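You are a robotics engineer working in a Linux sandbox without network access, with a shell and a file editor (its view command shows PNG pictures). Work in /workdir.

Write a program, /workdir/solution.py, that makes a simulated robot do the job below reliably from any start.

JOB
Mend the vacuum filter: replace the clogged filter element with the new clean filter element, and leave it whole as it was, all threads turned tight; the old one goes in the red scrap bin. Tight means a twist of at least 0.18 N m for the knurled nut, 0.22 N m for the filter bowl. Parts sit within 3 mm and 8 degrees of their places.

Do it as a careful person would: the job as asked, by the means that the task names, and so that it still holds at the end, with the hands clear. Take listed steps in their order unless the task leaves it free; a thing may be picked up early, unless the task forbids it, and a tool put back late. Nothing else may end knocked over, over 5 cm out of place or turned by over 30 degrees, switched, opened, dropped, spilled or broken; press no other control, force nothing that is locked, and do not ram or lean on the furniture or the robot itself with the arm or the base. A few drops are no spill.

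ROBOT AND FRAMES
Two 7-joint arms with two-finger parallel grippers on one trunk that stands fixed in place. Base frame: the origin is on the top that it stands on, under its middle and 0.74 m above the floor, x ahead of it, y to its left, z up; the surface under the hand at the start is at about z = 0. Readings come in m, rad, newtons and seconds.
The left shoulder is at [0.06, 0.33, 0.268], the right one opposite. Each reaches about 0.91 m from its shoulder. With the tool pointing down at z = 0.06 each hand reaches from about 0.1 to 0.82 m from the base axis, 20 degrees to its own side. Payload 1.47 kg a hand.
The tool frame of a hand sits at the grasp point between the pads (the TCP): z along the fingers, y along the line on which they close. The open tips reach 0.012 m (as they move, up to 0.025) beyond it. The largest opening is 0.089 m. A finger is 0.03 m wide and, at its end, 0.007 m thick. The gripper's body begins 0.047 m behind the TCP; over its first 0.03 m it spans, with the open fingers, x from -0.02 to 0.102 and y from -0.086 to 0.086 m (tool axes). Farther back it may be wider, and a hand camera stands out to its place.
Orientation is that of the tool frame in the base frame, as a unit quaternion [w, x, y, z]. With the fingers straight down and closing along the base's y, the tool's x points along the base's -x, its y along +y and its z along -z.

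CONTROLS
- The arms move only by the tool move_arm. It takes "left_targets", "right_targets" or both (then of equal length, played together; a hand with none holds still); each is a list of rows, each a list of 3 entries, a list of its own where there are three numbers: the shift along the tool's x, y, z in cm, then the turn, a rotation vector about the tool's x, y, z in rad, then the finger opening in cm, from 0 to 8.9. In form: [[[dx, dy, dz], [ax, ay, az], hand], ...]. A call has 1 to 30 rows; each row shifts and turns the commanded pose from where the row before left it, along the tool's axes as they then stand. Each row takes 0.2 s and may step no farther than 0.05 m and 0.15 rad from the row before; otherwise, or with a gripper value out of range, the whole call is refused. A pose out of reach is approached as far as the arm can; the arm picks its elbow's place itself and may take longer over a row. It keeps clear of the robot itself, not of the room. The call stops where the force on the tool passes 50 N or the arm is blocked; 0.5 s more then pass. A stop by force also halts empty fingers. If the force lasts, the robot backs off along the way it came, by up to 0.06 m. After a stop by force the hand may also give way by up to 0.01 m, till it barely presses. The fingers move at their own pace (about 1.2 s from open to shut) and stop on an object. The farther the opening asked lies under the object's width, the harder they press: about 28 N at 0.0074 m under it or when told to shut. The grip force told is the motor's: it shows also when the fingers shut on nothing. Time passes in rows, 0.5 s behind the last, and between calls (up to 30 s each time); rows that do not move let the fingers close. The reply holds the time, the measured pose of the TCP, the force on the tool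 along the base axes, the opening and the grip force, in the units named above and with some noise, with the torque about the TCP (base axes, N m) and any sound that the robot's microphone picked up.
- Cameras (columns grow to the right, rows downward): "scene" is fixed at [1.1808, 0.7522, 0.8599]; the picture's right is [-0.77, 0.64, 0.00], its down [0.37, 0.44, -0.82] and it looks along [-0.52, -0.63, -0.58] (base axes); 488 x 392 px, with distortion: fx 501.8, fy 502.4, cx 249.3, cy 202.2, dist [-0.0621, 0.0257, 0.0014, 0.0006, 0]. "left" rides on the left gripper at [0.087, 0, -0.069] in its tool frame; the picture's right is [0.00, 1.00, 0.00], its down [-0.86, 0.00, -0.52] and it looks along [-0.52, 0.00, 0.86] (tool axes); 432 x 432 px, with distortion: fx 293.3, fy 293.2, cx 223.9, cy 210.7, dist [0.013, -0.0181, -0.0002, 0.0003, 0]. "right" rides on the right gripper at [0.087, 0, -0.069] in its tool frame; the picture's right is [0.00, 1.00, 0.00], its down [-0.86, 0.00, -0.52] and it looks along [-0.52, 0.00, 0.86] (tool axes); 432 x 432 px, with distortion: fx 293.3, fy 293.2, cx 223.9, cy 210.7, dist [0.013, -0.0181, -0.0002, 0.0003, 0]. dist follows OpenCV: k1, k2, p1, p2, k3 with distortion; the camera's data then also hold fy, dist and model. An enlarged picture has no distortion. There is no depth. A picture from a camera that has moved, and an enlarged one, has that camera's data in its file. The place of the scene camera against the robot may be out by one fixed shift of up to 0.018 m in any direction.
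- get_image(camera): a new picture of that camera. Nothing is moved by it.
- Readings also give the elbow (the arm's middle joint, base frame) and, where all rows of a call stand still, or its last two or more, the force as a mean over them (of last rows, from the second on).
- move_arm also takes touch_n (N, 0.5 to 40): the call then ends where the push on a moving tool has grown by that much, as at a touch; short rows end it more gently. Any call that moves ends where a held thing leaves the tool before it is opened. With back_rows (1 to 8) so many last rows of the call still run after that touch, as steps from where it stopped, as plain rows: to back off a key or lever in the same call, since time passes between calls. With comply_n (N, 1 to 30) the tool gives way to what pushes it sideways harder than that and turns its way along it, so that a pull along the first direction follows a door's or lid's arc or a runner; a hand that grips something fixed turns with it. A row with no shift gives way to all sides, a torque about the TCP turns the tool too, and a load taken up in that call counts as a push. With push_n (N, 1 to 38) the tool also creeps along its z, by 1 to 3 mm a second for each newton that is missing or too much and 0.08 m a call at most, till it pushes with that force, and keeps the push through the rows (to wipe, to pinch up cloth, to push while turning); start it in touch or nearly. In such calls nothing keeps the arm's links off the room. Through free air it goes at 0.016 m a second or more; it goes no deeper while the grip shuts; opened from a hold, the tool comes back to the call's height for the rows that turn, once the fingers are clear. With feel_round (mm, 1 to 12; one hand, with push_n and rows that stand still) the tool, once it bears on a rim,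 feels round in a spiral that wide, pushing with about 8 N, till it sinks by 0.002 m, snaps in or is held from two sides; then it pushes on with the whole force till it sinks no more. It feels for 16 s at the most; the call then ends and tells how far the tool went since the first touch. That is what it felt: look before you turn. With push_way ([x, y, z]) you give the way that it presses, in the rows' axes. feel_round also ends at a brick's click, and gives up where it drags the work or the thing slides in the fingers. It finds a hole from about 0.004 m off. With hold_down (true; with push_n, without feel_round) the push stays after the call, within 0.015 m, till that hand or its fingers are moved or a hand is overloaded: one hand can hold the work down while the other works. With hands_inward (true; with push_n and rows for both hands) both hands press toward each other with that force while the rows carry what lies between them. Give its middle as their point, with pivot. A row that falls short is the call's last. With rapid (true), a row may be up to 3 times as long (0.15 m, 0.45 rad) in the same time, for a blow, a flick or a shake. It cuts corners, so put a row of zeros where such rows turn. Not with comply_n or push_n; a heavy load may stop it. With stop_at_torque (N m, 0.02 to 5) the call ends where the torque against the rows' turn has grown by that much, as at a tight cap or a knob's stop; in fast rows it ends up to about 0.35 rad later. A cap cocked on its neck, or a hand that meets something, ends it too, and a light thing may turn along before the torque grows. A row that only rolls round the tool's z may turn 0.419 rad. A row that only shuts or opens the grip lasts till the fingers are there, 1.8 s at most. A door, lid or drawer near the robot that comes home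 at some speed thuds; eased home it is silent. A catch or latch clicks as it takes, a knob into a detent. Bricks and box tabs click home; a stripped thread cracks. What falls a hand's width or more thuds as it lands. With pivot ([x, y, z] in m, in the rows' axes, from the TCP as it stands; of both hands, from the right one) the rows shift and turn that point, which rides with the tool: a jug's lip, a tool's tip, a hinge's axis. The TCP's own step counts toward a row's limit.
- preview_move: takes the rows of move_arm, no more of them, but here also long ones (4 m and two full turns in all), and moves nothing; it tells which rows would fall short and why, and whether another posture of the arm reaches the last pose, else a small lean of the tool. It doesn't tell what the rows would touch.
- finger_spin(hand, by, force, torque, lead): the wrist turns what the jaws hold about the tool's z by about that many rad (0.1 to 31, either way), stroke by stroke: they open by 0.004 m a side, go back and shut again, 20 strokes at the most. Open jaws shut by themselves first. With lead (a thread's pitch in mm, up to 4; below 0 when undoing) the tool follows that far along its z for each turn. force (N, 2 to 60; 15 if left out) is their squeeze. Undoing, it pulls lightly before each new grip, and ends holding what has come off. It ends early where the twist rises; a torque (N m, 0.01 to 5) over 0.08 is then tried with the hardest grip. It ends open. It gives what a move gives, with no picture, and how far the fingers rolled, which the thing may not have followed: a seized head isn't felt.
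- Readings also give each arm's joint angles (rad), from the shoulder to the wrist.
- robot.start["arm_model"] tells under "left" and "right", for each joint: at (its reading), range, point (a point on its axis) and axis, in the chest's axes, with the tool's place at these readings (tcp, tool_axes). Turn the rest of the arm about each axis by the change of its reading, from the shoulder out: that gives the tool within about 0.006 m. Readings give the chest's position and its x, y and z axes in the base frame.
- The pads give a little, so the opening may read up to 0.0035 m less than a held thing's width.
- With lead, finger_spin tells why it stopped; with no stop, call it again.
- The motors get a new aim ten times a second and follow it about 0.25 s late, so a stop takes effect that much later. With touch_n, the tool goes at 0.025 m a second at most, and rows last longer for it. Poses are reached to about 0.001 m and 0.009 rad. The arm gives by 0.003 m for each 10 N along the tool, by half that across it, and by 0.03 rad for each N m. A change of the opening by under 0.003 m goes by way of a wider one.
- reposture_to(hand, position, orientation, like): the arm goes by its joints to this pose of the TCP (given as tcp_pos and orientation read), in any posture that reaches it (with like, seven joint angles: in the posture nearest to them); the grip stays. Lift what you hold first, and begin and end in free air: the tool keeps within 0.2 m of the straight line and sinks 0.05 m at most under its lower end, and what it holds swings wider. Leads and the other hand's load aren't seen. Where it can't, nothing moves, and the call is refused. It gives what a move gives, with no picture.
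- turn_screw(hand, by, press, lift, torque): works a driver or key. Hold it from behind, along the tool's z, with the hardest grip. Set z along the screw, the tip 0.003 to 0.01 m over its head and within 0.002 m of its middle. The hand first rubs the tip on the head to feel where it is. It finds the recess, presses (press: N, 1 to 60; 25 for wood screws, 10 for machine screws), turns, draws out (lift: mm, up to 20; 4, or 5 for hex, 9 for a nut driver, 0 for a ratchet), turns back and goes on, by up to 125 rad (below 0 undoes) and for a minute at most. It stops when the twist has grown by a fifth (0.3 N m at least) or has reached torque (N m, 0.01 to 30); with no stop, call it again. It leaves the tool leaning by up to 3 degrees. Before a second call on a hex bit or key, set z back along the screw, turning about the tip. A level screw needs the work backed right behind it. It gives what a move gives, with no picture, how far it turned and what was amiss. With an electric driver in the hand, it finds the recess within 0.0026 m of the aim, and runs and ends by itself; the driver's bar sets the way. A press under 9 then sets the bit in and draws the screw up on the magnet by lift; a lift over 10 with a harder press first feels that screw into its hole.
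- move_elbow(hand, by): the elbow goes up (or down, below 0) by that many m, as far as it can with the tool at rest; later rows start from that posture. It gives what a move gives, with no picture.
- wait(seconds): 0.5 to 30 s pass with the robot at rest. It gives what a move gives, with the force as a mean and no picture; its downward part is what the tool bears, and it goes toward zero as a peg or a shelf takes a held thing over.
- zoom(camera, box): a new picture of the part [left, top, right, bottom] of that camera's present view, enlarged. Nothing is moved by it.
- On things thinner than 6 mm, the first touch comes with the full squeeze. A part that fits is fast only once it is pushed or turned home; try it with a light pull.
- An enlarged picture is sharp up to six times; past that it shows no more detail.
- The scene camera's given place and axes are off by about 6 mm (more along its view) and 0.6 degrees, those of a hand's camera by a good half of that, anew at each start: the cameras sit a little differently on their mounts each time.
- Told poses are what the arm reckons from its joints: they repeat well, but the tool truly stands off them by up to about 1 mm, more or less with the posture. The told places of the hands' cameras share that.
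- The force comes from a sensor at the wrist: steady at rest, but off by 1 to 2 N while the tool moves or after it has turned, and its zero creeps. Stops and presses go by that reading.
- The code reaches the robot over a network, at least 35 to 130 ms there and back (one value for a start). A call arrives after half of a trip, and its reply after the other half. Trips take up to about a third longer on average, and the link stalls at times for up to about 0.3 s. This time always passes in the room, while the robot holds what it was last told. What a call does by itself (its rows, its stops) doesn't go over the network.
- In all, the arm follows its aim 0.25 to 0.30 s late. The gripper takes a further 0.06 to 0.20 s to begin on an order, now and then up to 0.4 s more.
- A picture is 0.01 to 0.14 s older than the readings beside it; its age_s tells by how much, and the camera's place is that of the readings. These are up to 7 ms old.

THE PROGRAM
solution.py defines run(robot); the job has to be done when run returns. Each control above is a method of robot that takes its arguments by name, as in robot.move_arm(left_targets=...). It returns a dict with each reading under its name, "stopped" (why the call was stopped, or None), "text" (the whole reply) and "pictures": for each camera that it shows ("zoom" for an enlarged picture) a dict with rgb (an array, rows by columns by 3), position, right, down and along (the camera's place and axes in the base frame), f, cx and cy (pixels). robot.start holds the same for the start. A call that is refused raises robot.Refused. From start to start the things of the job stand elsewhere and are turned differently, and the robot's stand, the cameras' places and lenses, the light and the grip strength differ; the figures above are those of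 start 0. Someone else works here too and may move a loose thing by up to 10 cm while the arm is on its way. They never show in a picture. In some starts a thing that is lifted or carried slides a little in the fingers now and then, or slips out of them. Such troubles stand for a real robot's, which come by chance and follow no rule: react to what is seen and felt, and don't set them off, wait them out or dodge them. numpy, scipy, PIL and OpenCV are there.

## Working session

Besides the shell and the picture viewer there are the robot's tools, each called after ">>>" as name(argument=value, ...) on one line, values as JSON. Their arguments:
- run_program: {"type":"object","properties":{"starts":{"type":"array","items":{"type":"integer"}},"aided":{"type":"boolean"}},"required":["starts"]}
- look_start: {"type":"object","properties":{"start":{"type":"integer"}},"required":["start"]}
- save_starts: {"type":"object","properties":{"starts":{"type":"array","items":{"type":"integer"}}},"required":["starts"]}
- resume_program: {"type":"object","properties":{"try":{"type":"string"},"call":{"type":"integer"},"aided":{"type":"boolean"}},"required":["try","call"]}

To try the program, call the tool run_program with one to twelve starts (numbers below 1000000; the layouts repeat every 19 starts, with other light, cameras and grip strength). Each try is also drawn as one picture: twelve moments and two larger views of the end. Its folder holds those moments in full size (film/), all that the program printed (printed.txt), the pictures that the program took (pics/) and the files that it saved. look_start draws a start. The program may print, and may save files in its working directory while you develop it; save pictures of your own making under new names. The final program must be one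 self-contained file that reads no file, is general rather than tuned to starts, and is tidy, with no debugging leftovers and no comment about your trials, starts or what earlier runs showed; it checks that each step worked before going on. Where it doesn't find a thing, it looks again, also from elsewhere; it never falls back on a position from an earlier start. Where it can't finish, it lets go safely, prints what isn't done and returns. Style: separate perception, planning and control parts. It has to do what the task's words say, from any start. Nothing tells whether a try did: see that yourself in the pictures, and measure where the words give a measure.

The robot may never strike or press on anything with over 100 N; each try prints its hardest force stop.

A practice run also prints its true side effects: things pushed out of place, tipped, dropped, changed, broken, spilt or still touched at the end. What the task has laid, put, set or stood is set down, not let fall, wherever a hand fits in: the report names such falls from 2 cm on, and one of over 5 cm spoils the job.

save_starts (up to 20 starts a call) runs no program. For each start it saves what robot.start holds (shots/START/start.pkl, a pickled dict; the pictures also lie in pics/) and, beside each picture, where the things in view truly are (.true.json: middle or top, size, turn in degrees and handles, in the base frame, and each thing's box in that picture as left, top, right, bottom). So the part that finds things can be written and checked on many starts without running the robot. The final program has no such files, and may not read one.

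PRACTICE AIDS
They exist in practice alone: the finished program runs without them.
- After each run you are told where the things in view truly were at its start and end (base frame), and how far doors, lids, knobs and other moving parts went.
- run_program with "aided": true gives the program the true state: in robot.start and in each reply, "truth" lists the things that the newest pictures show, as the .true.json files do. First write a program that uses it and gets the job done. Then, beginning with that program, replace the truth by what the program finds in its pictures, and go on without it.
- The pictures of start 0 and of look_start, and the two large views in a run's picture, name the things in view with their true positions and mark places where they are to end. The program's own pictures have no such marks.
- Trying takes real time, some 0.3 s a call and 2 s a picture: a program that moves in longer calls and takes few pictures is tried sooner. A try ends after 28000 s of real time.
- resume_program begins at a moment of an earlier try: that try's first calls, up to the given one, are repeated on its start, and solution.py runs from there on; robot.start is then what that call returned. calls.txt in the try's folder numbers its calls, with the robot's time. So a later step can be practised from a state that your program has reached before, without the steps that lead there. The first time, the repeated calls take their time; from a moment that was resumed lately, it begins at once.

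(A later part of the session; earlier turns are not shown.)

>>> run_program(starts=[276,277,278,279,280,281,282,283,286,287,288,289])

```text
start 276: the program ran to its end; ended at 599 s after 359 calls; force stops 0; side effects: none; picture: runs/038_start276/film.png
truly, at the start (base frame, m): clean filter element middle [0.24, -0.178, 0.028], turned 14.0 degrees; baffle cap middle [0.29, -0.07, 0.1], turned -90.0 degrees; knurled nut middle [0.29, -0.07, 0.114], turned -90.0 degrees; filter bowl middle [0.29, -0.07, 0.088], turned -90.0 degrees; clogged filter element middle [0.29, -0.07, 0.07], turned -90.0 degrees; leaflet middle [0.52, -0.075, 0.133], turned -108.0 degrees; red scrap bin middle [0.215, 0.152, 0.038], turned -90.0 degrees
truly, at the end (base frame, m): clean filter element middle [0.29, -0.07, 0.07], turned -84.0 degrees; baffle cap middle [0.29, -0.07, 0.1], turned 28.0 degrees; knurled nut middle [0.29, -0.07, 0.114], turned 99.0 degrees; filter bowl middle [0.29, -0.07, 0.088], turned 52.0 degrees; clogged filter element middle [0.233, 0.149, 0.031], turned -89.0 degrees; red scrap bin top [0.228, 0.152, 0.003], turned -90.0 degrees; leaflet middle [0.52, -0.075, 0.133], turned -108.0 degrees; red scrap bin middle [0.215, 0.152, 0.038], turned -90.0 degrees
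!! pick_up the knurled nut is not where it was
The element is changed, nut and bowl are tight, and the old element is in the bin.

start 277: the program ran to its end; ended at 559 s after 330 calls; force stops 0; side effects: none; picture: runs/038_start277/film.png
truly, at the start (base frame, m): clean filter element middle [0.1, -0.097, 0.028], turned -174.0 degrees; baffle cap middle [0.297, 0.028, 0.1], turned -135.0 degrees; knurled nut middle [0.297, 0.028, 0.114], turned -135.0 degrees; filter bowl middle [0.297, 0.028, 0.088], turned -135.0 degrees; clogged filter element middle [0.297, 0.028, 0.07], turned -135.0 degrees; red scrap bin top [0.432, 0.267, 0.003], turned -164.0 degrees; leaflet middle [0.445, -0.168, 0.133], turned -115.0 degrees; red scrap bin middle [0.428, 0.28, 0.038], turned -164.0 degrees
truly, at the end (base frame, m): clean filter element middle [0.297, 0.028, 0.07], turned -142.0 degrees; baffle cap middle [0.297, 0.028, 0.1], turned -152.0 degrees; knurled nut middle [0.297, 0.028, 0.114], turned 52.0 degrees; filter bowl middle [0.297, 0.028, 0.088], turned 10.0 degrees; clogged filter element middle [0.432, 0.261, 0.031], turned 168.0 degrees; red scrap bin top [0.432, 0.267, 0.003], turned -164.0 degrees; leaflet middle [0.445, -0.168, 0.133], turned -115.0 degrees; red scrap bin middle [0.428, 0.28, 0.038], turned -164.0 degrees
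!! pick_up the filter bowl is not where it was
The element is changed, nut and bowl are tight, and the old element is in the bin.

start 278: the program ran to its end; ended at 520 s after 310 calls; force stops 0; side effects: none; picture: runs/038_start278/film.png
truly, at the start (base frame, m): clean filter element middle [0.351, -0.197, 0.028], turned 36.0 degrees; baffle cap middle [0.39, 0.03, 0.1], turned -90.0 degrees; knurled nut middle [0.39, 0.03, 0.114], turned -90.0 degrees; filter bowl middle [0.39, 0.03, 0.088], turned -90.0 degrees; clogged filter element middle [0.39, 0.03, 0.07], turned -90.0 degrees; red scrap bin top [0.263, 0.193, 0.003], turned -128.0 degrees; red scrap bin middle [0.253, 0.201, 0.038], turned -128.0 degrees
truly, at the end (base frame, m): clean filter element middle [0.39, 0.031, 0.07], turned 58.0 degrees; baffle cap middle [0.39, 0.031, 0.1], turned -90.0 degrees; knurled nut middle [0.39, 0.03, 0.114], turned 100.0 degrees; filter bowl middle [0.39, 0.03, 0.088], turned 46.0 degrees; clogged filter element middle [0.269, 0.191, 0.031], turned 143.0 degrees; red scrap bin top [0.263, 0.193, 0.003], turned -128.0 degrees; red scrap bin middle [0.253, 0.201, 0.038], turned -128.0 degrees; leaflet middle [0.698, 0.007, 0.133], turned -87.0 degrees
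The element is changed, nut and bowl are tight, and the old element is in the bin.

start 279: the program ran to its end; ended at 551 s after 334 calls; force stops 0; side effects: none; picture: runs/038_start279/film.png
truly, at the start (base frame, m): clean filter element middle [0.471, -0.062, 0.028], turned -112.0 degrees; baffle cap middle [0.58, -0.04, 0.1], turned 180.0 degrees; knurled nut middle [0.58, -0.04, 0.114], turned 180.0 degrees; filter bowl middle [0.58, -0.04, 0.088], turned 180.0 degrees; clogged filter element middle [0.58, -0.04, 0.07], turned -180.0 degrees; red scrap bin top [0.749, 0.053, 0.003], turned -159.0 degrees; leaflet middle [0.538, -0.303, 0.133], turned -174.0 degrees
truly, at the end (base frame, m): clean filter element middle [0.58, -0.04, 0.07], turned -104.0 degrees; baffle cap middle [0.58, -0.04, 0.1], turned -180.0 degrees; knurled nut middle [0.58, -0.04, 0.114], turned 21.0 degrees; filter bowl middle [0.58, -0.04, 0.088], turned -55.0 degrees; clogged filter element middle [0.754, 0.051, 0.031], turned 91.0 degrees; red scrap bin top [0.749, 0.053, 0.003], turned -159.0 degrees; red scrap bin middle [0.744, 0.066, 0.038], turned -159.0 degrees; leaflet middle [0.538, -0.303, 0.133], turned -174.0 degrees
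!! pick_up the filter bowl is not where it was
The element is changed, nut and bowl are tight, and the old element is in the bin.

start 280: the program ran to its end; ended at 544 s after 333 calls; force stops 0; side effects: none; picture: runs/038_start280/film.png
truly, at the start (base frame, m): clean filter element middle [0.402, -0.211, 0.028], turned 16.0 degrees; baffle cap middle [0.39, -0.07, 0.1], turned -90.0 degrees; knurled nut middle [0.39, -0.07, 0.114], turned -90.0 degrees; filter bowl middle [0.39, -0.07, 0.088], turned -90.0 degrees; clogged filter element middle [0.39, -0.07, 0.07], turned -90.0 degrees; red scrap bin top [0.268, 0.176, 0.003], turned -93.0 degrees; red scrap bin middle [0.255, 0.177, 0.038], turned -93.0 degrees; leaflet middle [0.594, -0.022, 0.133], turned -94.0 degrees
truly, at the end (base frame, m): clean filter element middle [0.39, -0.07, 0.07], turned -101.0 degrees; baffle cap middle [0.39, -0.07, 0.1], turned -116.0 degrees; knurled nut middle [0.39, -0.07, 0.114], turned 30.0 degrees; filter bowl middle [0.39, -0.07, 0.088], turned 58.0 degrees; clogged filter element middle [0.274, 0.171, 0.031], turned 176.0 degrees; red scrap bin top [0.268, 0.176, 0.003], turned -93.0 degrees; leaflet middle [0.594, -0.022, 0.133], turned -94.0 degrees; red scrap bin middle [0.255, 0.177, 0.038], turned -93.0 degrees
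The element is changed, nut and bowl are tight, and the old element is in the bin.

start 281: the program ran to its end; ended at 515 s after 312 calls; force stops 0; side effects: none; picture: runs/038_start281/film.png
truly, at the start (base frame, m): clean filter element middle [0.204, -0.167, 0.028], turned 8.0 degrees; baffle cap middle [0.24, -0.02, 0.1], turned -90.0 degrees; knurled nut middle [0.24, -0.02, 0.114], turned -90.0 degrees; filter bowl middle [0.24, -0.02, 0.088], turned -90.0 degrees; clogged filter element middle [0.24, -0.02, 0.07], turned -90.0 degrees; red scrap bin top [0.186, 0.17, 0.003], turned -87.0 degrees; leaflet middle [0.537, 0.0, 0.133], turned -98.0 degrees; red scrap bin middle [0.173, 0.17, 0.038], turned -87.0 degrees
truly, at the end (base frame, m): clean filter element middle [0.24, -0.02, 0.07], turned 20.0 degrees; baffle cap middle [0.24, -0.02, 0.1], turned 134.0 degrees; knurled nut middle [0.24, -0.02, 0.114], turned 110.0 degrees; filter bowl middle [0.24, -0.02, 0.088], turned 59.0 degrees; clogged filter element middle [0.193, 0.167, 0.031], turned 138.0 degrees; red scrap bin top [0.186, 0.17, 0.003], turned -87.0 degrees; red scrap bin middle [0.173, 0.17, 0.038], turned -87.0 degrees; leaflet middle [0.537, 0.0, 0.133], turned -98.0 degrees
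The element is changed, nut and bowl are tight, and the old element is in the bin.

start 282: the program ran to its end; ended at 609 s after 366 calls; force stops 0; side effects: none; picture: runs/038_start282/film.png
truly, at the start (base frame, m): clean filter element middle [0.481, -0.087, 0.028], turned 172.0 degrees; baffle cap middle [0.58, -0.04, 0.1], turned 180.0 degrees; knurled nut middle [0.58, -0.04, 0.114], turned 180.0 degrees; filter bowl middle [0.58, -0.04, 0.088], turned 180.0 degrees; clogged filter element middle [0.58, -0.04, 0.07], turned -180.0 degrees; red scrap bin top [0.751, 0.065, 0.003], turned -159.0 degrees; leaflet middle [0.636, -0.286, 0.133], turned -164.0 degrees
truly, at the end (base frame, m): clean filter element middle [0.58, -0.04, 0.07], turned -178.0 degrees; baffle cap middle [0.58, -0.04, 0.1], turned -172.0 degrees; knurled nut middle [0.58, -0.04, 0.114], turned 22.0 degrees; filter bowl middle [0.58, -0.04, 0.088], turned -51.0 degrees; clogged filter element middle [0.765, 0.055, 0.031], turned 91.0 degrees; red scrap bin top [0.751, 0.065, 0.003], turned -159.0 degrees; red scrap bin middle [0.746, 0.077, 0.038], turned -159.0 degrees; leaflet middle [0.636, -0.286, 0.133], turned -164.0 degrees
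The element is changed, nut and bowl are tight, and the old element is in the bin.

start 283: the program ran to its end; ended at 511 s after 308 calls; force stops 0; side effects: none; picture: runs/038_start283/film.png
truly, at the start (base frame, m): clean filter element middle [0.392, -0.205, 0.028], turned 96.0 degrees; baffle cap middle [0.39, -0.07, 0.1], turned -90.0 degrees; knurled nut middle [0.39, -0.07, 0.114], turned -90.0 degrees; filter bowl middle [0.39, -0.07, 0.088], turned -90.0 degrees; clogged filter element middle [0.39, -0.07, 0.07], turned -90.0 degrees; red scrap bin top [0.33, 0.196, 0.003], turned -56.0 degrees; red scrap bin middle [0.319, 0.189, 0.038], turned -56.0 degrees; leaflet middle [0.676, -0.113, 0.133], turned -99.0 degrees
truly, at the end (base frame, m): clean filter element middle [0.39, -0.07, 0.07], turned 74.0 degrees; baffle cap middle [0.39, -0.07, 0.1], turned -73.0 degrees; knurled nut middle [0.39, -0.07, 0.114], turned 119.0 degrees; filter bowl middle [0.39, -0.07, 0.088], turned 50.0 degrees; clogged filter element middle [0.337, 0.195, 0.031], turned -134.0 degrees; red scrap bin top [0.33, 0.196, 0.003], turned -56.0 degrees; leaflet middle [0.676, -0.113, 0.133], turned -99.0 degrees; red scrap bin middle [0.319, 0.189, 0.038], turned -56.0 degrees
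The element is changed, nut and bowl are tight, and the old element is in the bin.

start 286: the program ran to its end; ended at 513 s after 313 calls; force stops 0; side effects: none; picture: runs/038_start286/film.png
truly, at the start (base frame, m): clean filter element middle [0.527, 0.042, 0.028], turned -81.0 degrees; baffle cap middle [0.58, -0.04, 0.1], turned 180.0 degrees; knurled nut middle [0.58, -0.04, 0.114], turned 180.0 degrees; filter bowl middle [0.58, -0.04, 0.088], turned 180.0 degrees; clogged filter element middle [0.58, -0.04, 0.07], turned -180.0 degrees
truly, at the end (base frame, m): clean filter element middle [0.58, -0.04, 0.07], turned -85.0 degrees; baffle cap middle [0.58, -0.04, 0.1], turned -179.0 degrees; knurled nut middle [0.58, -0.04, 0.114], turned 27.0 degrees; filter bowl middle [0.58, -0.04, 0.088], turned -49.0 degrees; clogged filter element middle [0.728, -0.021, 0.031], turned 86.0 degrees; red scrap bin middle [0.722, -0.002, 0.038], turned -163.0 degrees; leaflet middle [0.691, -0.272, 0.133], turned -162.0 degrees
The element is changed, nut and bowl are tight, and the old element is in the bin.

start 287: the program ran to its end; ended at 535 s after 326 calls; force stops 0; side effects: none; picture: runs/038_start287/film.png
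truly, at the start (base frame, m): clean filter element middle [0.191, -0.025, 0.028], turned 159.0 degrees; baffle cap middle [0.29, 0.18, 0.1], turned -90.0 degrees; knurled nut middle [0.29, 0.18, 0.114], turned -90.0 degrees; filter bowl middle [0.29, 0.18, 0.088], turned -90.0 degrees; clogged filter element middle [0.29, 0.18, 0.07], turned -90.0 degrees; red scrap bin top [0.301, 0.442, 0.003], turned -91.0 degrees; red scrap bin middle [0.288, 0.443, 0.038], turned -91.0 degrees; leaflet middle [0.561, 0.057, 0.133], turned -95.0 degrees
truly, at the end (base frame, m): clean filter element middle [0.29, 0.18, 0.07], turned -164.0 degrees; baffle cap middle [0.29, 0.18, 0.1], turned -171.0 degrees; knurled nut middle [0.29, 0.18, 0.114], turned 104.0 degrees; filter bowl middle [0.29, 0.18, 0.088], turned 44.0 degrees; clogged filter element middle [0.305, 0.447, 0.031], turned -9.0 degrees; red scrap bin top [0.301, 0.442, 0.003], turned -91.0 degrees; leaflet middle [0.561, 0.057, 0.133], turned -95.0 degrees; red scrap bin middle [0.288, 0.443, 0.038], turned -91.0 degrees
The element is changed, nut and bowl are tight, and the old element is in the bin.

start 288: the program ran to its end; ended at 663 s after 398 calls; force stops 0; side effects: none; picture: runs/038_start288/film.png
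truly, at the start (base frame, m): clean filter element middle [0.163, -0.254, 0.028], turned -131.0 degrees; baffle cap middle [0.29, -0.07, 0.1], turned -90.0 degrees; knurled nut middle [0.29, -0.07, 0.114], turned -90.0 degrees; filter bowl middle [0.29, -0.07, 0.088], turned -90.0 degrees; clogged filter element middle [0.29, -0.07, 0.07], turned -90.0 degrees; leaflet middle [0.546, 0.027, 0.133], turned -109.0 degrees; red scrap bin middle [0.227, 0.222, 0.038], turned -117.0 degrees
truly, at the end (base frame, m): clean filter element middle [0.29, -0.069, 0.07], turned -118.0 degrees; baffle cap middle [0.29, -0.07, 0.1], turned -81.0 degrees; knurled nut middle [0.29, -0.07, 0.114], turned 119.0 degrees; filter bowl middle [0.29, -0.07, 0.088], turned 56.0 degrees; clogged filter element middle [0.241, 0.211, 0.031], turned 157.0 degrees; red scrap bin top [0.238, 0.216, 0.003], turned -117.0 degrees; leaflet middle [0.546, 0.027, 0.133], turned -109.0 degrees; red scrap bin middle [0.227, 0.222, 0.038], turned -117.0 degrees
!! pick_up the baffle cap is not where it was
!! pick_up the baffle cap is not where it was
The element is changed, nut and bowl are tight, and the old element is in the bin.

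start 289: the program ran to its end; ended at 530 s after 319 calls; force stops 0; side effects: none; picture: runs/038_start289/film.png
truly, at the start (base frame, m): clean filter element middle [0.244, -0.21, 0.028], turned -163.0 degrees; baffle cap middle [0.29, 0.03, 0.1], turned -90.0 degrees; knurled nut middle [0.29, 0.03, 0.114], turned -90.0 degrees; filter bowl middle [0.29, 0.03, 0.088], turned -90.0 degrees; clogged filter element middle [0.29, 0.03, 0.07], turned -90.0 degrees; leaflet middle [0.522, 0.07, 0.133], turned -100.0 degrees; red scrap bin middle [0.192, 0.195, 0.038], turned -99.0 degrees
truly, at the end (base frame, m): clean filter element middle [0.29, 0.03, 0.07], turned 16.0 degrees; baffle cap middle [0.29, 0.03, 0.1], turned 60.0 degrees; knurled nut middle [0.29, 0.03, 0.114], turned 117.0 degrees; filter bowl middle [0.29, 0.03, 0.088], turned 58.0 degrees; clogged filter element middle [0.212, 0.194, 0.031], turned -38.0 degrees; red scrap bin top [0.205, 0.193, 0.003], turned -99.0 degrees; leaflet middle [0.522, 0.07, 0.133], turned -100.0 degrees; red scrap bin middle [0.192, 0.195, 0.038], turned -99.0 degrees
The element is changed, nut and bowl are tight, and the old element is in the bin.
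```

```bash
cd /workdir && ls runs | tail -30 && wc -l src/*.py && cat dev/build.sh && cat dev/l.sh
```

```text
036_start242
036_start243
036_start244
036_start245
036_start246
036_start247
036_start250
036_start253
036_start254
036_start257
037_start242
037_start243
037_start247
037_start253
037_start265
037_start266
037_start273
037_start275
038_start276
038_start277
038_start278
038_start279
038_start280
038_start281
038_start282
038_start283
038_start286
038_start287
038_start288
038_start289
   58 src/00_head.py
  166 src/05_shapes.py
  174 src/10_coarse.py
  215 src/12_fine.py
  388 src/20_planning.py
  224 src/30_control.py
  568 src/40_job.py
 1793 total
#!/bin/bash
cd /workdir; cat src/*.py > solution.py; for f in "$@"; do cat dev/$f.py >> solution.py; done; python3 -m py_compile solution.py && wc -l solution.py
#!/bin/bash
# l.sh RUN FROM TO
sed -n "$2,$3p" /workdir/runs/*$1/log.txt | grep -v -E "^ +[0-9]+ (zoom|get_image)|>> straighten" | sed "s/{'hand.*like[^}]*}//; s/move_arm/mv/; s/.stops so far.*//; s/.hardest press.*//; s/'//g; s/  */ /g; s/\[ /[/g" | cut -c1-${W:-230}
```

```bash
cd /workdir && cat src/40_job.py
```

```text
STROKE = 5.4    # turn of the wrist between two grips on a thread
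TRIES = 8       # at one step


class Job:
    """The steps of the repair. The main arm does them; the other helps where that one cannot reach."""

    def __init__(self, robot):
        self.arms = {side: Arm(robot, side) for side in SHOULDERS}
        self.scene = View(robot.start["pictures"]["scene"])
        self.troubles = Trouble, robot.Refused
        self.arm = self.main = self.bench = None
        self.balked, self.visited = [], []

    # ---- getting about

    def use(self, side):
        """Work with that arm from now on, while the other stands clear."""
        other = self.arms[OTHER[side]]
        if not other.parked:
            if other is self.arm:
                self.travel(other.way_up()[0])
            other.park()
        self.arm = self.arms[side]
        if self.arm.parked:
            self.arm.unpark()
        return self.arm

    def way_to(self, goal):
        return self.bench.route(self.arm.side, self.arm.pose, goal, self.arm.balls(), bool(self.arm.part))

    def travel(self, goal):
        self.arm.fly(*self.way_to(goal))
        self.arm.raise_elbow(0.05)

    def over(self, pose):
        """The pose raised above the filter if near it, else above all loose things; a load in the open only a little."""
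        arm, bench = self.arm, self.bench
        if apart(pose.pos, bench.stud) < 0.07:
            height = bench.filter_top() + 0.014
        elif arm.part and bench.from_bin(pose.pos) > 0 and bench.room(arm.side, pose, arm.balls()) > 0.008:
            height = 0.017
        else:
            height = 0.1
        return pose.at(max(pose.pos[2], height - lowest(pose, arm.balls())))

    def straighten(self):
        """Bring a contorted arm back to its usual posture, from the first of a few raised poses that allows it."""
        arm = self.arm
        for z in (0.29, 0.24, 0.19):
            if arm.is_contorted() and z > arm.place[2] and arm.can_go(arm.pose.at(z)):
                arm.fly(arm.pose.at(z))
        place = self.bench.lookout(arm.side, arm.place)
        way = bearing(arm.side, place)
        for start in (arm.pose, replace(arm.pose, tilt=0.0), Pose(place, way + arm.swing), Pose(place, way)):
            if arm.is_contorted() and arm.can_go(start):
                arm.move(start)
                with suppress(arm.robot.Refused):
                    arm.reposture(Pose(place, way + np.clip(arm.swing, SWINGS[0], SWINGS[-1])))

    def withdraw(self):
        """Lift the hand clear. If it is empty, straighten the arm as well."""
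        self.arm.fly(self.over(self.arm.pose))
        if not self.arm.part:
            self.straighten()

    def lift(self, part, lie):
        """Take up the gripped part, gently at first in case it is caught."""
        arm = self.arm
        arm.take(part, lie)
        if arm.move(arm.pose.moved(0.008 * UP), step=0.004, touch_n=12, loaded=True):
            arm.open(passing_gap(part))
            raise Lost(part, "is caught")
        self.withdraw()

    def reachable(self, options):
        """The best of the options that the arm can get to and has not been balked at, or None."""
        for merit, pose in options[:100]:
            balked = any(apart(pose.pos, old.pos) < 0.02 and np.allclose(pose.axes, old.axes, atol=0.4) for old in self.balked)
            if not balked and self.arm.can_go(*self.way_to(self.over(pose)), pose):
                return merit, pose
        return None

    def choose_arm(self, first, plan, margin, what, enough=1.0):
        """An arm and its best reachable option of the plan: the first arm, unless the other's is better by the margin."""
        chosen = None
        for side in (first, OTHER[first]):
            options = [option for option in plan(side) if not chosen or option[0] > chosen[1][0] + margin]
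            option = options and self.use(side) and self.reachable(options)
            chosen = (side, option) if option else chosen
            if option and option[0] > enough:
                break
        if not chosen:
            self.balked = []
            raise Trouble(f"{what} is out of reach")
        return chosen

    def approach(self, options, what):
        """Go over the best reachable pose, and give that pose."""
        option = self.reachable(options)
        if not option:
            self.balked = []
            raise Trouble(f"{what} is out of reach")
        self.travel(self.over(option[1]))
        return option[1]

    # ---- finding things

    def turn_round(self, place, swings=(-2.1, 0.0, 2.1)):
        """Stop at the place with each of the swings in turn."""
        arm = self.arm
        if not arm.part:
            arm.gap = WIDE_OPEN
        for swing in sorted(swings, reverse=bool(arm.swing > 0)):
            self.travel(Pose(place, bearing(arm.side, place) + swing))
            yield arm

    def look_over(self, point):
        """Wide views from over the point, with the parts whose places are known blanked out."""
        known = [lie.skin(part, 0.004) for part, lie in self.bench.loose.items()]
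        return [arm.picture(known) for arm in self.turn_round(self.bench.lookout(self.arm.side, point))]

    def look_about(self, point):
        """Sets of wide views: twice from over the point, then from places round it."""
        places = [self.bench.lookout(self.arm.side, point)] * 2
        for way in heading(np.arange(6) * np.pi / 3):
            place = self.bench.lookout(self.arm.side, point + 0.25 * way)
            if apart(places, place).min() > 0.12:
                places.append(place)
        return map(self.look_over, places)

    def first_views(self):
        """Wide views from both hands, turned round high over the table."""
        views = []
        for arm in self.arms.values():
            views.append(arm.picture())
            with suppress(*self.troubles):
                for swing in np.copysign(2.1, arm.swing) * np.array([1, -1, 0]):
                    arm.reposture(Pose(arm.home, bearing(arm.side, arm.home) + swing))
                    views.append(arm.picture())
        return views

    def survey(self):
        """Find the filter and the bin, and choose the main arm. The hand stays high until the filter is certain."""
        views = self.bench.views if self.bench else self.first_views()
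        places = find_filter([self.scene, *views]) + find_filter([self.scene]) + list(0.4 * heading(np.array([0, 0.6, -0.6])))
        place = min(places, key=lambda place: sum(apart(place, old) < 0.03 for old in self.visited))
        self.visited.append(place)
        self.bench = Bench(views, place)
        self.main = self.use(self.bench.handiest_side(self.scene.eye)).side
        views += self.look_over(place)
        stud = min(find_filter(views[-3:]) or [place], key=lambda found: apart(found, place))
        if apart(stud, place) > 0.06:
            raise Trouble("the filter is not in sight")
        self.bench = bench = Bench(views, self.calibrate(stud, self.bench.lookout(self.main, stud), 0.003))
        bench.stud = self.calibrate(bench.stud, at(bench.stud, bench.filter_top() + 0.03), 0.0012)
        if not bench.bin:
            views = views + self.seek_bin(bench.stud)
            self.bench = Bench(views, bench.stud, bench.bin)
        self.bench.lose(NEW, bench.stud)

    def calibrate(self, stud, place, tolerance):
        """Look at the nut from all sides: that tells how the camera sits on the hand, and gives the filter's axis."""
        guess, rows, seen = Lie(at(stud, NUT.seat), UP), [], []
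        for swings in ((-2.1, 0.0, 2.1), (-2.6, -1.0, 1.0)):
            for arm in self.turn_round(place, swings):
                match, lie = fit_near(arm.close_up(guess.skin(NUT), 0.02), NUT, guess, 0.02, 0.007)
                if match > 0.45:
                    rows.append(np.c_[np.eye(3)[:, :2], -arm.axes])
                    seen.append(lie.foot - NUT.seat * UP)
            for chosen in combinations(range(len(seen)), 3):
                left, right = np.vstack([rows[i] for i in chosen]), np.concatenate([seen[i] for i in chosen])
                answer, _, _, spread = np.linalg.lstsq(left, right, rcond=None)
                if abs(left @ answer - right).max() < tolerance and spread.min() > 1 and abs(answer[2:]).max() < 0.02:
                    arm.eye_shift = arm.eye_shift + answer[2:]
                    return at(answer, 0)
        raise Trouble("the filter is not in sight")

    def seek_bin(self, near):
        """Find the bin anew. Gives the views that show it."""
        for views in self.look_about(near):
            found = find_bin(views)
            if found:
                self.bench.put_bin(found, views)
                return views
        raise Trouble("the scrap bin is not in sight")

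    def examine(self, part, middle):
        """Look from three sides at a place where the part may be. Gives the best match and lie."""
        arm, bench = self.arm, self.bench
        place = bench.lookout(arm.side, middle)
        poses = {swing: Pose(place, bearing(arm.side, place) + swing) for swing in SWINGS[1:-1]}
        swings = [swing for swing, pose in poses.items() if arm.would_see(pose, middle)]
        if not swings:
            return 0.0, None
        low = min(middle[2] + 0.16, place[2])
        room = min(bench.room(arm.side, pose.at(low), hand_balls(WIDE_OPEN)) for pose in poses.values())
        if apart(place, middle) < 0.02 and room > 0.008:
            place = at(place, low)
        views = [arm.close_up(middle[None], 0.02 + np.hypot(part.radius, 0.7 * part.height))
                 for arm in self.turn_round(place, {swings[0], swings[len(swings) // 2], swings[-1]})]
        match, lie = fit_anyhow(views, part, middle, bench.floor(part, middle))
        return match * bench.is_free(part, lie), lie

    def locate(self, part, hints=()):
        """Find a lost part: at the hinted places, else wherever a look about suggests."""
        bench, tried = self.bench, []
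        self.use(self.main)
        for places in chain([hints], (bench.suspects(views, part, tried) for views in self.look_about(bench.lost[part]))):
            fits = [(0.0, None)]
            for place in places:
                tried.append(place)
                fits.append(self.examine(part, place))
                if fits[-1][0] > 0.9 * part.clear_match:
                    break
            match, lie = best_of(fits)
            if convincing(part, match):
                bench.note(part, lie)
                return
        raise Trouble(f"the {part.name} is not to be found")

    def look_again(self, part, middle):
        """See how a part has come to rest that was let go there."""
        self.bench.lose(part, middle)
        self.locate(part, [middle])

    def find_spare(self):
        if NEW in self.bench.lost:
            self.locate(NEW, self.bench.suspects(self.bench.views, NEW))

    def see_fitted(self, part, expected, needed=False):
        """Height of the part's foot on the filter; the expected one if the picture does not tell and need not."""
        stud = self.bench.stud
        view = self.arm.close_up(Lie(at(stud, part.seat + 0.004), UP).skin(part), 0.01)
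        match, lie = fit_on_stud(view, part, stud, expected)
        if needed and not convincing(part, match):
            raise Lost(part, "is not on the filter")
        return lie.foot[2] if convincing(part, match) else expected

    def see_loose(self, part, reach):
        """Make sure that the part lies where it is thought to. Gives how far off the main arm's camera finds it."""
        old, exact = self.bench.loose[part], self.arm.side == self.main
        raised = old.bottom(part) > 0.001
        reach, unsure = (reach, 0.004 * raised) if exact else (0.014, 0.007)
        match, lie = fit_near(self.arm.close_up(old.skin(part), reach + 0.004), part, old, reach, unsure)
        if not convincing(part, match):
            raise Lost(part, "is not where it was")
        shift = (lie.middle(part) - old.middle(part)) * [exact, exact, exact and raised]
        self.bench.loose[part] = old.moved(shift)
        return shift

    def see_held(self):
        """Measure how the part now sits in the main arm's fingers. True if the picture tells."""
        arm = self.arm
        if arm.side != self.main:
            return False
        match, lie = fit_held(arm.close_up(arm.held().skin(arm.part), 0.01), arm.part, arm.held(), arm.axes)
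        if convincing(arm.part, match):
            arm.take(arm.part, lie)
        return convincing(arm.part, match)

    # ---- on the table

    def drag(self, part, shift):
        """Draw a lying part along the table."""
        arm = self.use(self.main)
        options, gap = self.bench.drag_poses(arm.side, part)
        arm.gap = gap
        pose = self.approach(options, f"the {part.name}")
        self.see_loose(part, 0.006)
        arm.lower(pose.pos[2], 2)
        arm.open(min(gap, part.height - 0.004))
        arm.move(arm.pose.moved(shift + 0.001 * UP), step=0.005, touch_n=6)
        arm.open(gap)
        self.withdraw()
        self.look_again(part, self.bench.loose[part].middle(part) + shift)

    def pick_up(self, part, taker, tilt):
        """Take a loose part, with the taker's hand if that can get at it."""
        bench = self.bench
        balked = any(apart(pose.pos, bench.loose[part].middle(part)) < 0.03 for pose in self.balked)
        shift = bench.way_out(self.main, part, 0.02 if balked else 0.006)
        if shift is not None and self.use(self.main) and self.reachable(bench.drag_poses(self.main, part)[0]):
            self.drag(part, shift)
        side, option = self.choose_arm(taker, lambda side: bench.grip_poses(
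            side, part, tilt * (side == taker), 2.4 if part.pitch else self.arms[side].swing), 0.028, f"the {part.name}")
        arm = self.use(side)
        arm.gap = passing_gap(part)
        pose = self.approach([option], f"the {part.name}")
        self.balked.append(pose)    # until the grip has worked
        pose = pose.moved(self.see_loose(part, 0.02))
        arm.move(pose.at(arm.pose.pos[2]))
        if arm.lower(pose.pos[2]) and arm.place[2] > pose.pos[2] + 0.002 + 0.1 * part.height:
            self.see_loose(part, 0.006)
            raise Trouble(f"the fingers do not get round the {part.name}")
        pose = pose.moved(self.see_loose(part, 0.006))
        if np.linalg.norm(pose.pos - arm.place) > 0.001:
            arm.move(arm.pose.moved(pose.pos - arm.place), step=0.005, touch_n=4)
        arm.shut(part)
        self.balked.pop()
        self.lift(part, bench.loose.pop(part))

    def set_down(self, pose, gap):
        """Lower the held part until it touches, and let go."""
        arm, part = self.arm, self.arm.part
        arm.touch_down(arm.held().bottom(part), 0.006 + 0.5 * part.height, 3)
        lie = arm.held()
        if lie.bottom(part) > 0.02:
            self.balked.append(pose)
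            raise Trouble(f"something is in the way of the {part.name}")
        self.bench.note(part, rested(part, lie))
        arm.open(gap)
        self.withdraw()

    def put_aside(self, taker):
        """Put the held part on a free spot of the table, as nearly upright as the grip allows."""
        arm, part = self.arm, self.arm.part
        pose = self.approach(self.bench.resting_poses(arm.side, taker, part, arm.grip, arm.swing), "every free spot")
        self.see_held()
        tilt, _ = resting_tilt(arm.grip)
        if 0.05 < abs(tilt - pose.tilt) < 0.5:
            arm.move(pose_with(arm.grip.middle(part), arm.held().middle(part) + 0.015 * UP, pose.yaw, tilt))
        self.set_down(pose, passing_gap(part))

    def put_down_for(self, taker):
        """Put the held part down for a new grip, and see how it has come to rest."""
        part = self.arm.part
        self.put_aside(taker)
        self.look_again(part, self.bench.loose[part].middle(part))

    def fetch(self, part, side, tilt):
        """Get the part into that hand, upright at that tilt, by way of the table as often as it takes."""
        for _ in range(6):
            if not self.arm.part:
                self.pick_up(part, side, tilt)
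            if self.arm.side == side and not regrips(part, self.arm.grip, tilt):
                return
            self.put_down_for(side)
        raise Trouble(f"the {part.name} cannot be got upright")

    def put_in_bin(self):
        arm, bench = self.arm, self.bench
        option = self.reachable(bench.bin_poses(arm.side, arm.grip, upright_tilt(arm.grip) + np.array([0, -0.12, 0.12])))
        if not option:
            self.put_aside(self.main)
            raise Trouble("the scrap bin is out of reach")
        self.travel(self.over(option[1]))
        if not bin_is_there(arm.picture(), bench.bin):
            expected = bench.bin[0]
            self.seek_bin(expected)
            if apart(expected, bench.bin[0]) > 0.015:
                raise Trouble("the scrap bin has been moved")
            self.travel(self.over(option[1]))
        self.see_held()
        self.set_down(option[1], 2 * OLD.radius + 0.01)
        if not bin_is_filled(arm.picture(), bench.bin):
            raise Lost(OLD, "is not in the bin")

    # ---- on the filter

    def grip_pose(self, part, foot_z, yaw, tilt=0.0):
        return pose_with(PAD * UP, at(self.bench.stud, foot_z + part.hold), yaw, tilt)

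    def middle_yaw(self):
        """The yaw over the filter at which the wrist is in the middle of its range."""
        arm = self.arm
        return bearing(arm.side, self.bench.stud) + arm.swing - 1.06 * arm.wrist

    def regrip(self, part, way, expected):
        """Open, wind the wrist back for a stroke that way (+1 undoes), and grip again. Gives the part's height."""
        arm = self.arm
        if arm.gap < 2 * part.radius:
            arm.open(2 * part.radius + 0.011)
        arm.raise_elbow(0.11)
        arm.move(Pose(at(self.bench.stud, arm.pose.pos[2]), self.middle_yaw() - way * STROKE / 2))
        foot_z = self.see_fitted(part, expected)
        pose = self.grip_pose(part, foot_z, arm.pose.yaw)
        if abs(pose.pos[2] - arm.pose.pos[2]) > 0.0012:
            arm.move(pose)
        arm.shut(part)
        return foot_z

    def unscrew(self, part, foot_z):
        """Turn the part off under a light pull, until it follows a lift. Gives how it then lies."""
        arm, stud = self.arm, self.bench.stud
        lead = part.pitch * STROKE / (2 * np.pi)
        heights = []
        for _ in range(16):
            heights.append(self.regrip(part, 1, foot_z))
            if len(heights) > 2 and heights[-1] - heights[-3] < 0.6 * lead and heights[-1] < part.seat + part.travel / 2:
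                arm.finger_spin(by=-2.0, lead=-1000 * part.pitch)
                heights = []
                continue
            start, foot_z = arm.pose, heights[-1] + lead
            slow = [start.screwed(stud, turn, 0) for turn in np.arange(0.06, 0.5, 0.06)] if len(heights) == 1 else []
            end = start.screwed(stud, STROKE, lead)
            arm.move(*slow, (slow or [start])[-1].moved(0.0015 * UP), end.moved(0.0015 * UP), loaded=True)
            if foot_z > part.seat + 0.7 * part.travel:
                if not arm.move(end.moved(0.0065 * UP), step=0.0025, touch_n=4, loaded=True):
                    return Lie(at(arm.place, arm.place[2] - start.pos[2] + heights[-1]), UP)
            arm.move(end, loaded=True)
        raise Trouble(f"the {part.name} does not come off its thread")

    def take_off(self, part, tilt=0.0):
        """Lift the topmost part off the filter."""
        arm, bench = self.use(self.main), self.bench
        arm.gap = passing_gap(part)
        pose = self.approach(bench.stud_poses(arm.side, PAD * UP, part.seat + part.hold, arm.balls(), tilt,
                                              -2.4 if part.pitch else arm.swing), "the filter")
        foot_z = self.see_fitted(part, part.seat)
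        z = pose.pos[2] + foot_z - part.seat
        if arm.lower(z, 6) and arm.place[2] > z + 0.003:
            raise Lost(part, "is in the way of the fingers")
        if part.pitch:
            lie = self.unscrew(part, foot_z)
        else:
            lie = Lie(at(bench.stud, foot_z), UP)
            arm.shut(part)
        bench.fitted.remove(part)
        self.lift(part, lie)

    def put_on(self):
        """Bring the held part down over the stud until it rests on its seat or on the start of its thread."""
        arm, bench, part = self.arm, self.bench, self.arm.part
        entry, rest = bench.filter_top(), part.seat + part.travel
        yaw = self.approach(bench.stud_poses(arm.side, arm.grip.foot, rest, arm.balls(), upright_tilt(arm.grip),
                                             2.4 if part.pitch else arm.swing), "the filter").yaw
        self.see_held()
        if regrips(part, arm.grip, 0.0):
            raise Trouble(f"the {part.name} has slid in the fingers")
        arm.move(pose_with(arm.grip.foot, at(bench.stud, entry + 0.006), yaw, upright_tilt(arm.grip)))
        arm.touch_down(entry + 0.006 - rest, 0.007, 5 if part.pitch else 8)
        seen = arm.held().foot[2] > rest + 0.0012 and self.see_held()
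        if seen and arm.held().foot[2] > rest + 0.0012 and apart(arm.held().foot, bench.stud) < 0.003:
            arm.move(push_n=8, feel_round=3, loaded=True)
            self.see_held()
        if arm.held().foot[2] > rest + 0.0015:
            raise Trouble(f"the {part.name} does not go on")
        bench.fitted.append(part)
        arm.part = None

    def wind_up(self, part):
        """Turn on in small steps from a fresh grip. True if the part bears well over the twist asked for."""
        arm = self.arm
        rest, twists = arm.read("torque")[2], []
        for _ in range(14):
            arm.move(arm.pose.screwed(self.bench.stud, -0.1, 0), loaded=True)
            twists.append(arm.read("torque")[2] - rest)
            if twists[-1] > 2 * part.tight or len(twists) > 3 and min(twists[-4:]) > 1.3 * part.tight:
                return True
            if len(twists) > 3 and max(twists[-4:]) < 0.8 * part.tight:
                return False
        arm.finger_spin(by=2.0, torque=1.5 * part.tight, lead=1000 * part.pitch)
        return "torque asked for" in (arm.reading["stopped"] or "")

    def screw_down(self, part):
        """Turn the gripped part down its thread until it is seated and tight."""
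        arm, stud = self.arm, self.bench.stud
        lead, high = part.pitch / (2 * np.pi), part.travel
        start = arm.pose.moved(-0.0004 * UP)
        for _ in range(14):
            turn = self.middle_yaw() - STROKE / 2 - start.yaw
            shares = np.linspace(0, 1, int(abs(turn) / (0.14 if start.tilt else 0.41)) + 2)
            stopped = arm.move(*(start.screwed(stud, s * turn, s * np.clip(-high, lead * turn, 0)) for s in shares),
                               loaded=True, stop_at_torque=0.25)
            high = self.regrip(part, -1, part.seat + high + lead * (arm.pose.yaw - start.yaw)) - part.seat
            if stopped and high > 0.003:
                raise Trouble(f"the {part.name} binds above its seat")
            if (stopped or high < 0.0002) and self.wind_up(part):
                return
            start = arm.pose
        raise Trouble(f"the {part.name} does not get tight")

    # ---- whole steps; each can be taken up again after a trouble

    def remove(self, part):
        if part in self.bench.fitted:
            self.take_off(part)
        elif part in self.bench.loose and apart(self.bench.loose[part].middle(part), self.bench.stud) < 0.09:
            self.pick_up(part, self.main, 0.0)
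        if self.arm.part:
            self.put_aside(self.main)

    def scrap(self):
        if self.bench.is_scrapped():
            return
        if not self.arm.part:
            side, (_, pose) = self.choose_arm(self.main, self.bench.scrap_poses, 0.006, "the scrap bin", enough=0.0)
            if OLD in self.bench.fitted:
                self.take_off(OLD, pose.tilt * (side == self.main))
            self.fetch(OLD, side, pose.tilt)
        self.put_in_bin()

    def install(self, part):
        if self.arm.part:
            self.put_down_for(self.main)
        if part in self.bench.fitted:
            self.take_off(part)
        self.fetch(part, self.main, 0.0)
        self.put_on()
        if part.pitch:
            self.screw_down(part)
        self.arm.open(passing_gap(part))
        self.withdraw()
        if not part.pitch and self.see_fitted(part, part.seat, needed=True) > part.seat + 0.0025:
            raise Lost(part, "is not down on its seat")

    def let_go(self):
        """Get the hand clear; fingers that hold no loose part open first."""
        arm = self.arm
        if not arm.part and arm.read("finger_force") > 3:
            arm.open(min(float(arm.read("finger_gap")) + 0.015, WIDE_OPEN))
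        self.withdraw()
        self.straighten()

    def stand_clear(self):
        if self.arm.part:
            self.put_aside(self.arm.side)
        self.travel(Pose(self.bench.lookout(self.arm.side, self.arm.place), self.arm.pose.yaw))

    def steps(self):
        return [("find the filter and the scrap bin", self.survey), ("find the clean element", self.find_spare),
                *((f"take off the {part.name}", partial(self.remove, part)) for part in (BOWL, NUT, CAP)),
                ("put the clogged element in the bin", self.scrap),
                *((f"fit the {part.name}", partial(self.install, part)) for part in (NEW, CAP, NUT, BOWL)),
                ("take the hand away", self.stand_clear)]

    def attempt(self, step):
        """Do a step. After a trouble, get clear, find what was lost and take the step up again."""
        for tries in range(1, TRIES + 1):
            try:
                if tries > 1 and self.arm:
                    self.let_go()
                    for part in list(self.bench.lost):
                        self.locate(part)
                return step()
            except self.troubles as trouble:
                if isinstance(trouble, Lost):
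                    self.bench.lose(trouble.part, self.arm.place if trouble.near is None else trouble.near)
                if tries == TRIES:
                    raise

    def give_up(self):
        """Put down what is held, on a free spot or else just where the hand is, and get clear."""
        with suppress(*self.troubles):
            self.let_go()
            self.stand_clear()
        if self.arm.part:
            with suppress(*self.troubles):
                self.arm.lower(0.0, 3)
                self.arm.open(passing_gap(self.arm.part))
                self.withdraw()


def run(robot):
    job = Job(robot)
    steps = job.steps()
    for done, (_, step) in enumerate(steps):
        try:
            job.attempt(step)
        except job.troubles as trouble:
            if job.arm:
                job.give_up()
            print(f"Stopped because {trouble}. Not done: {'; '.join(name for name, _ in steps[done:])}.")
            return
    print("The element is changed, nut and bowl are tight, and the old element is in the bin.")
```

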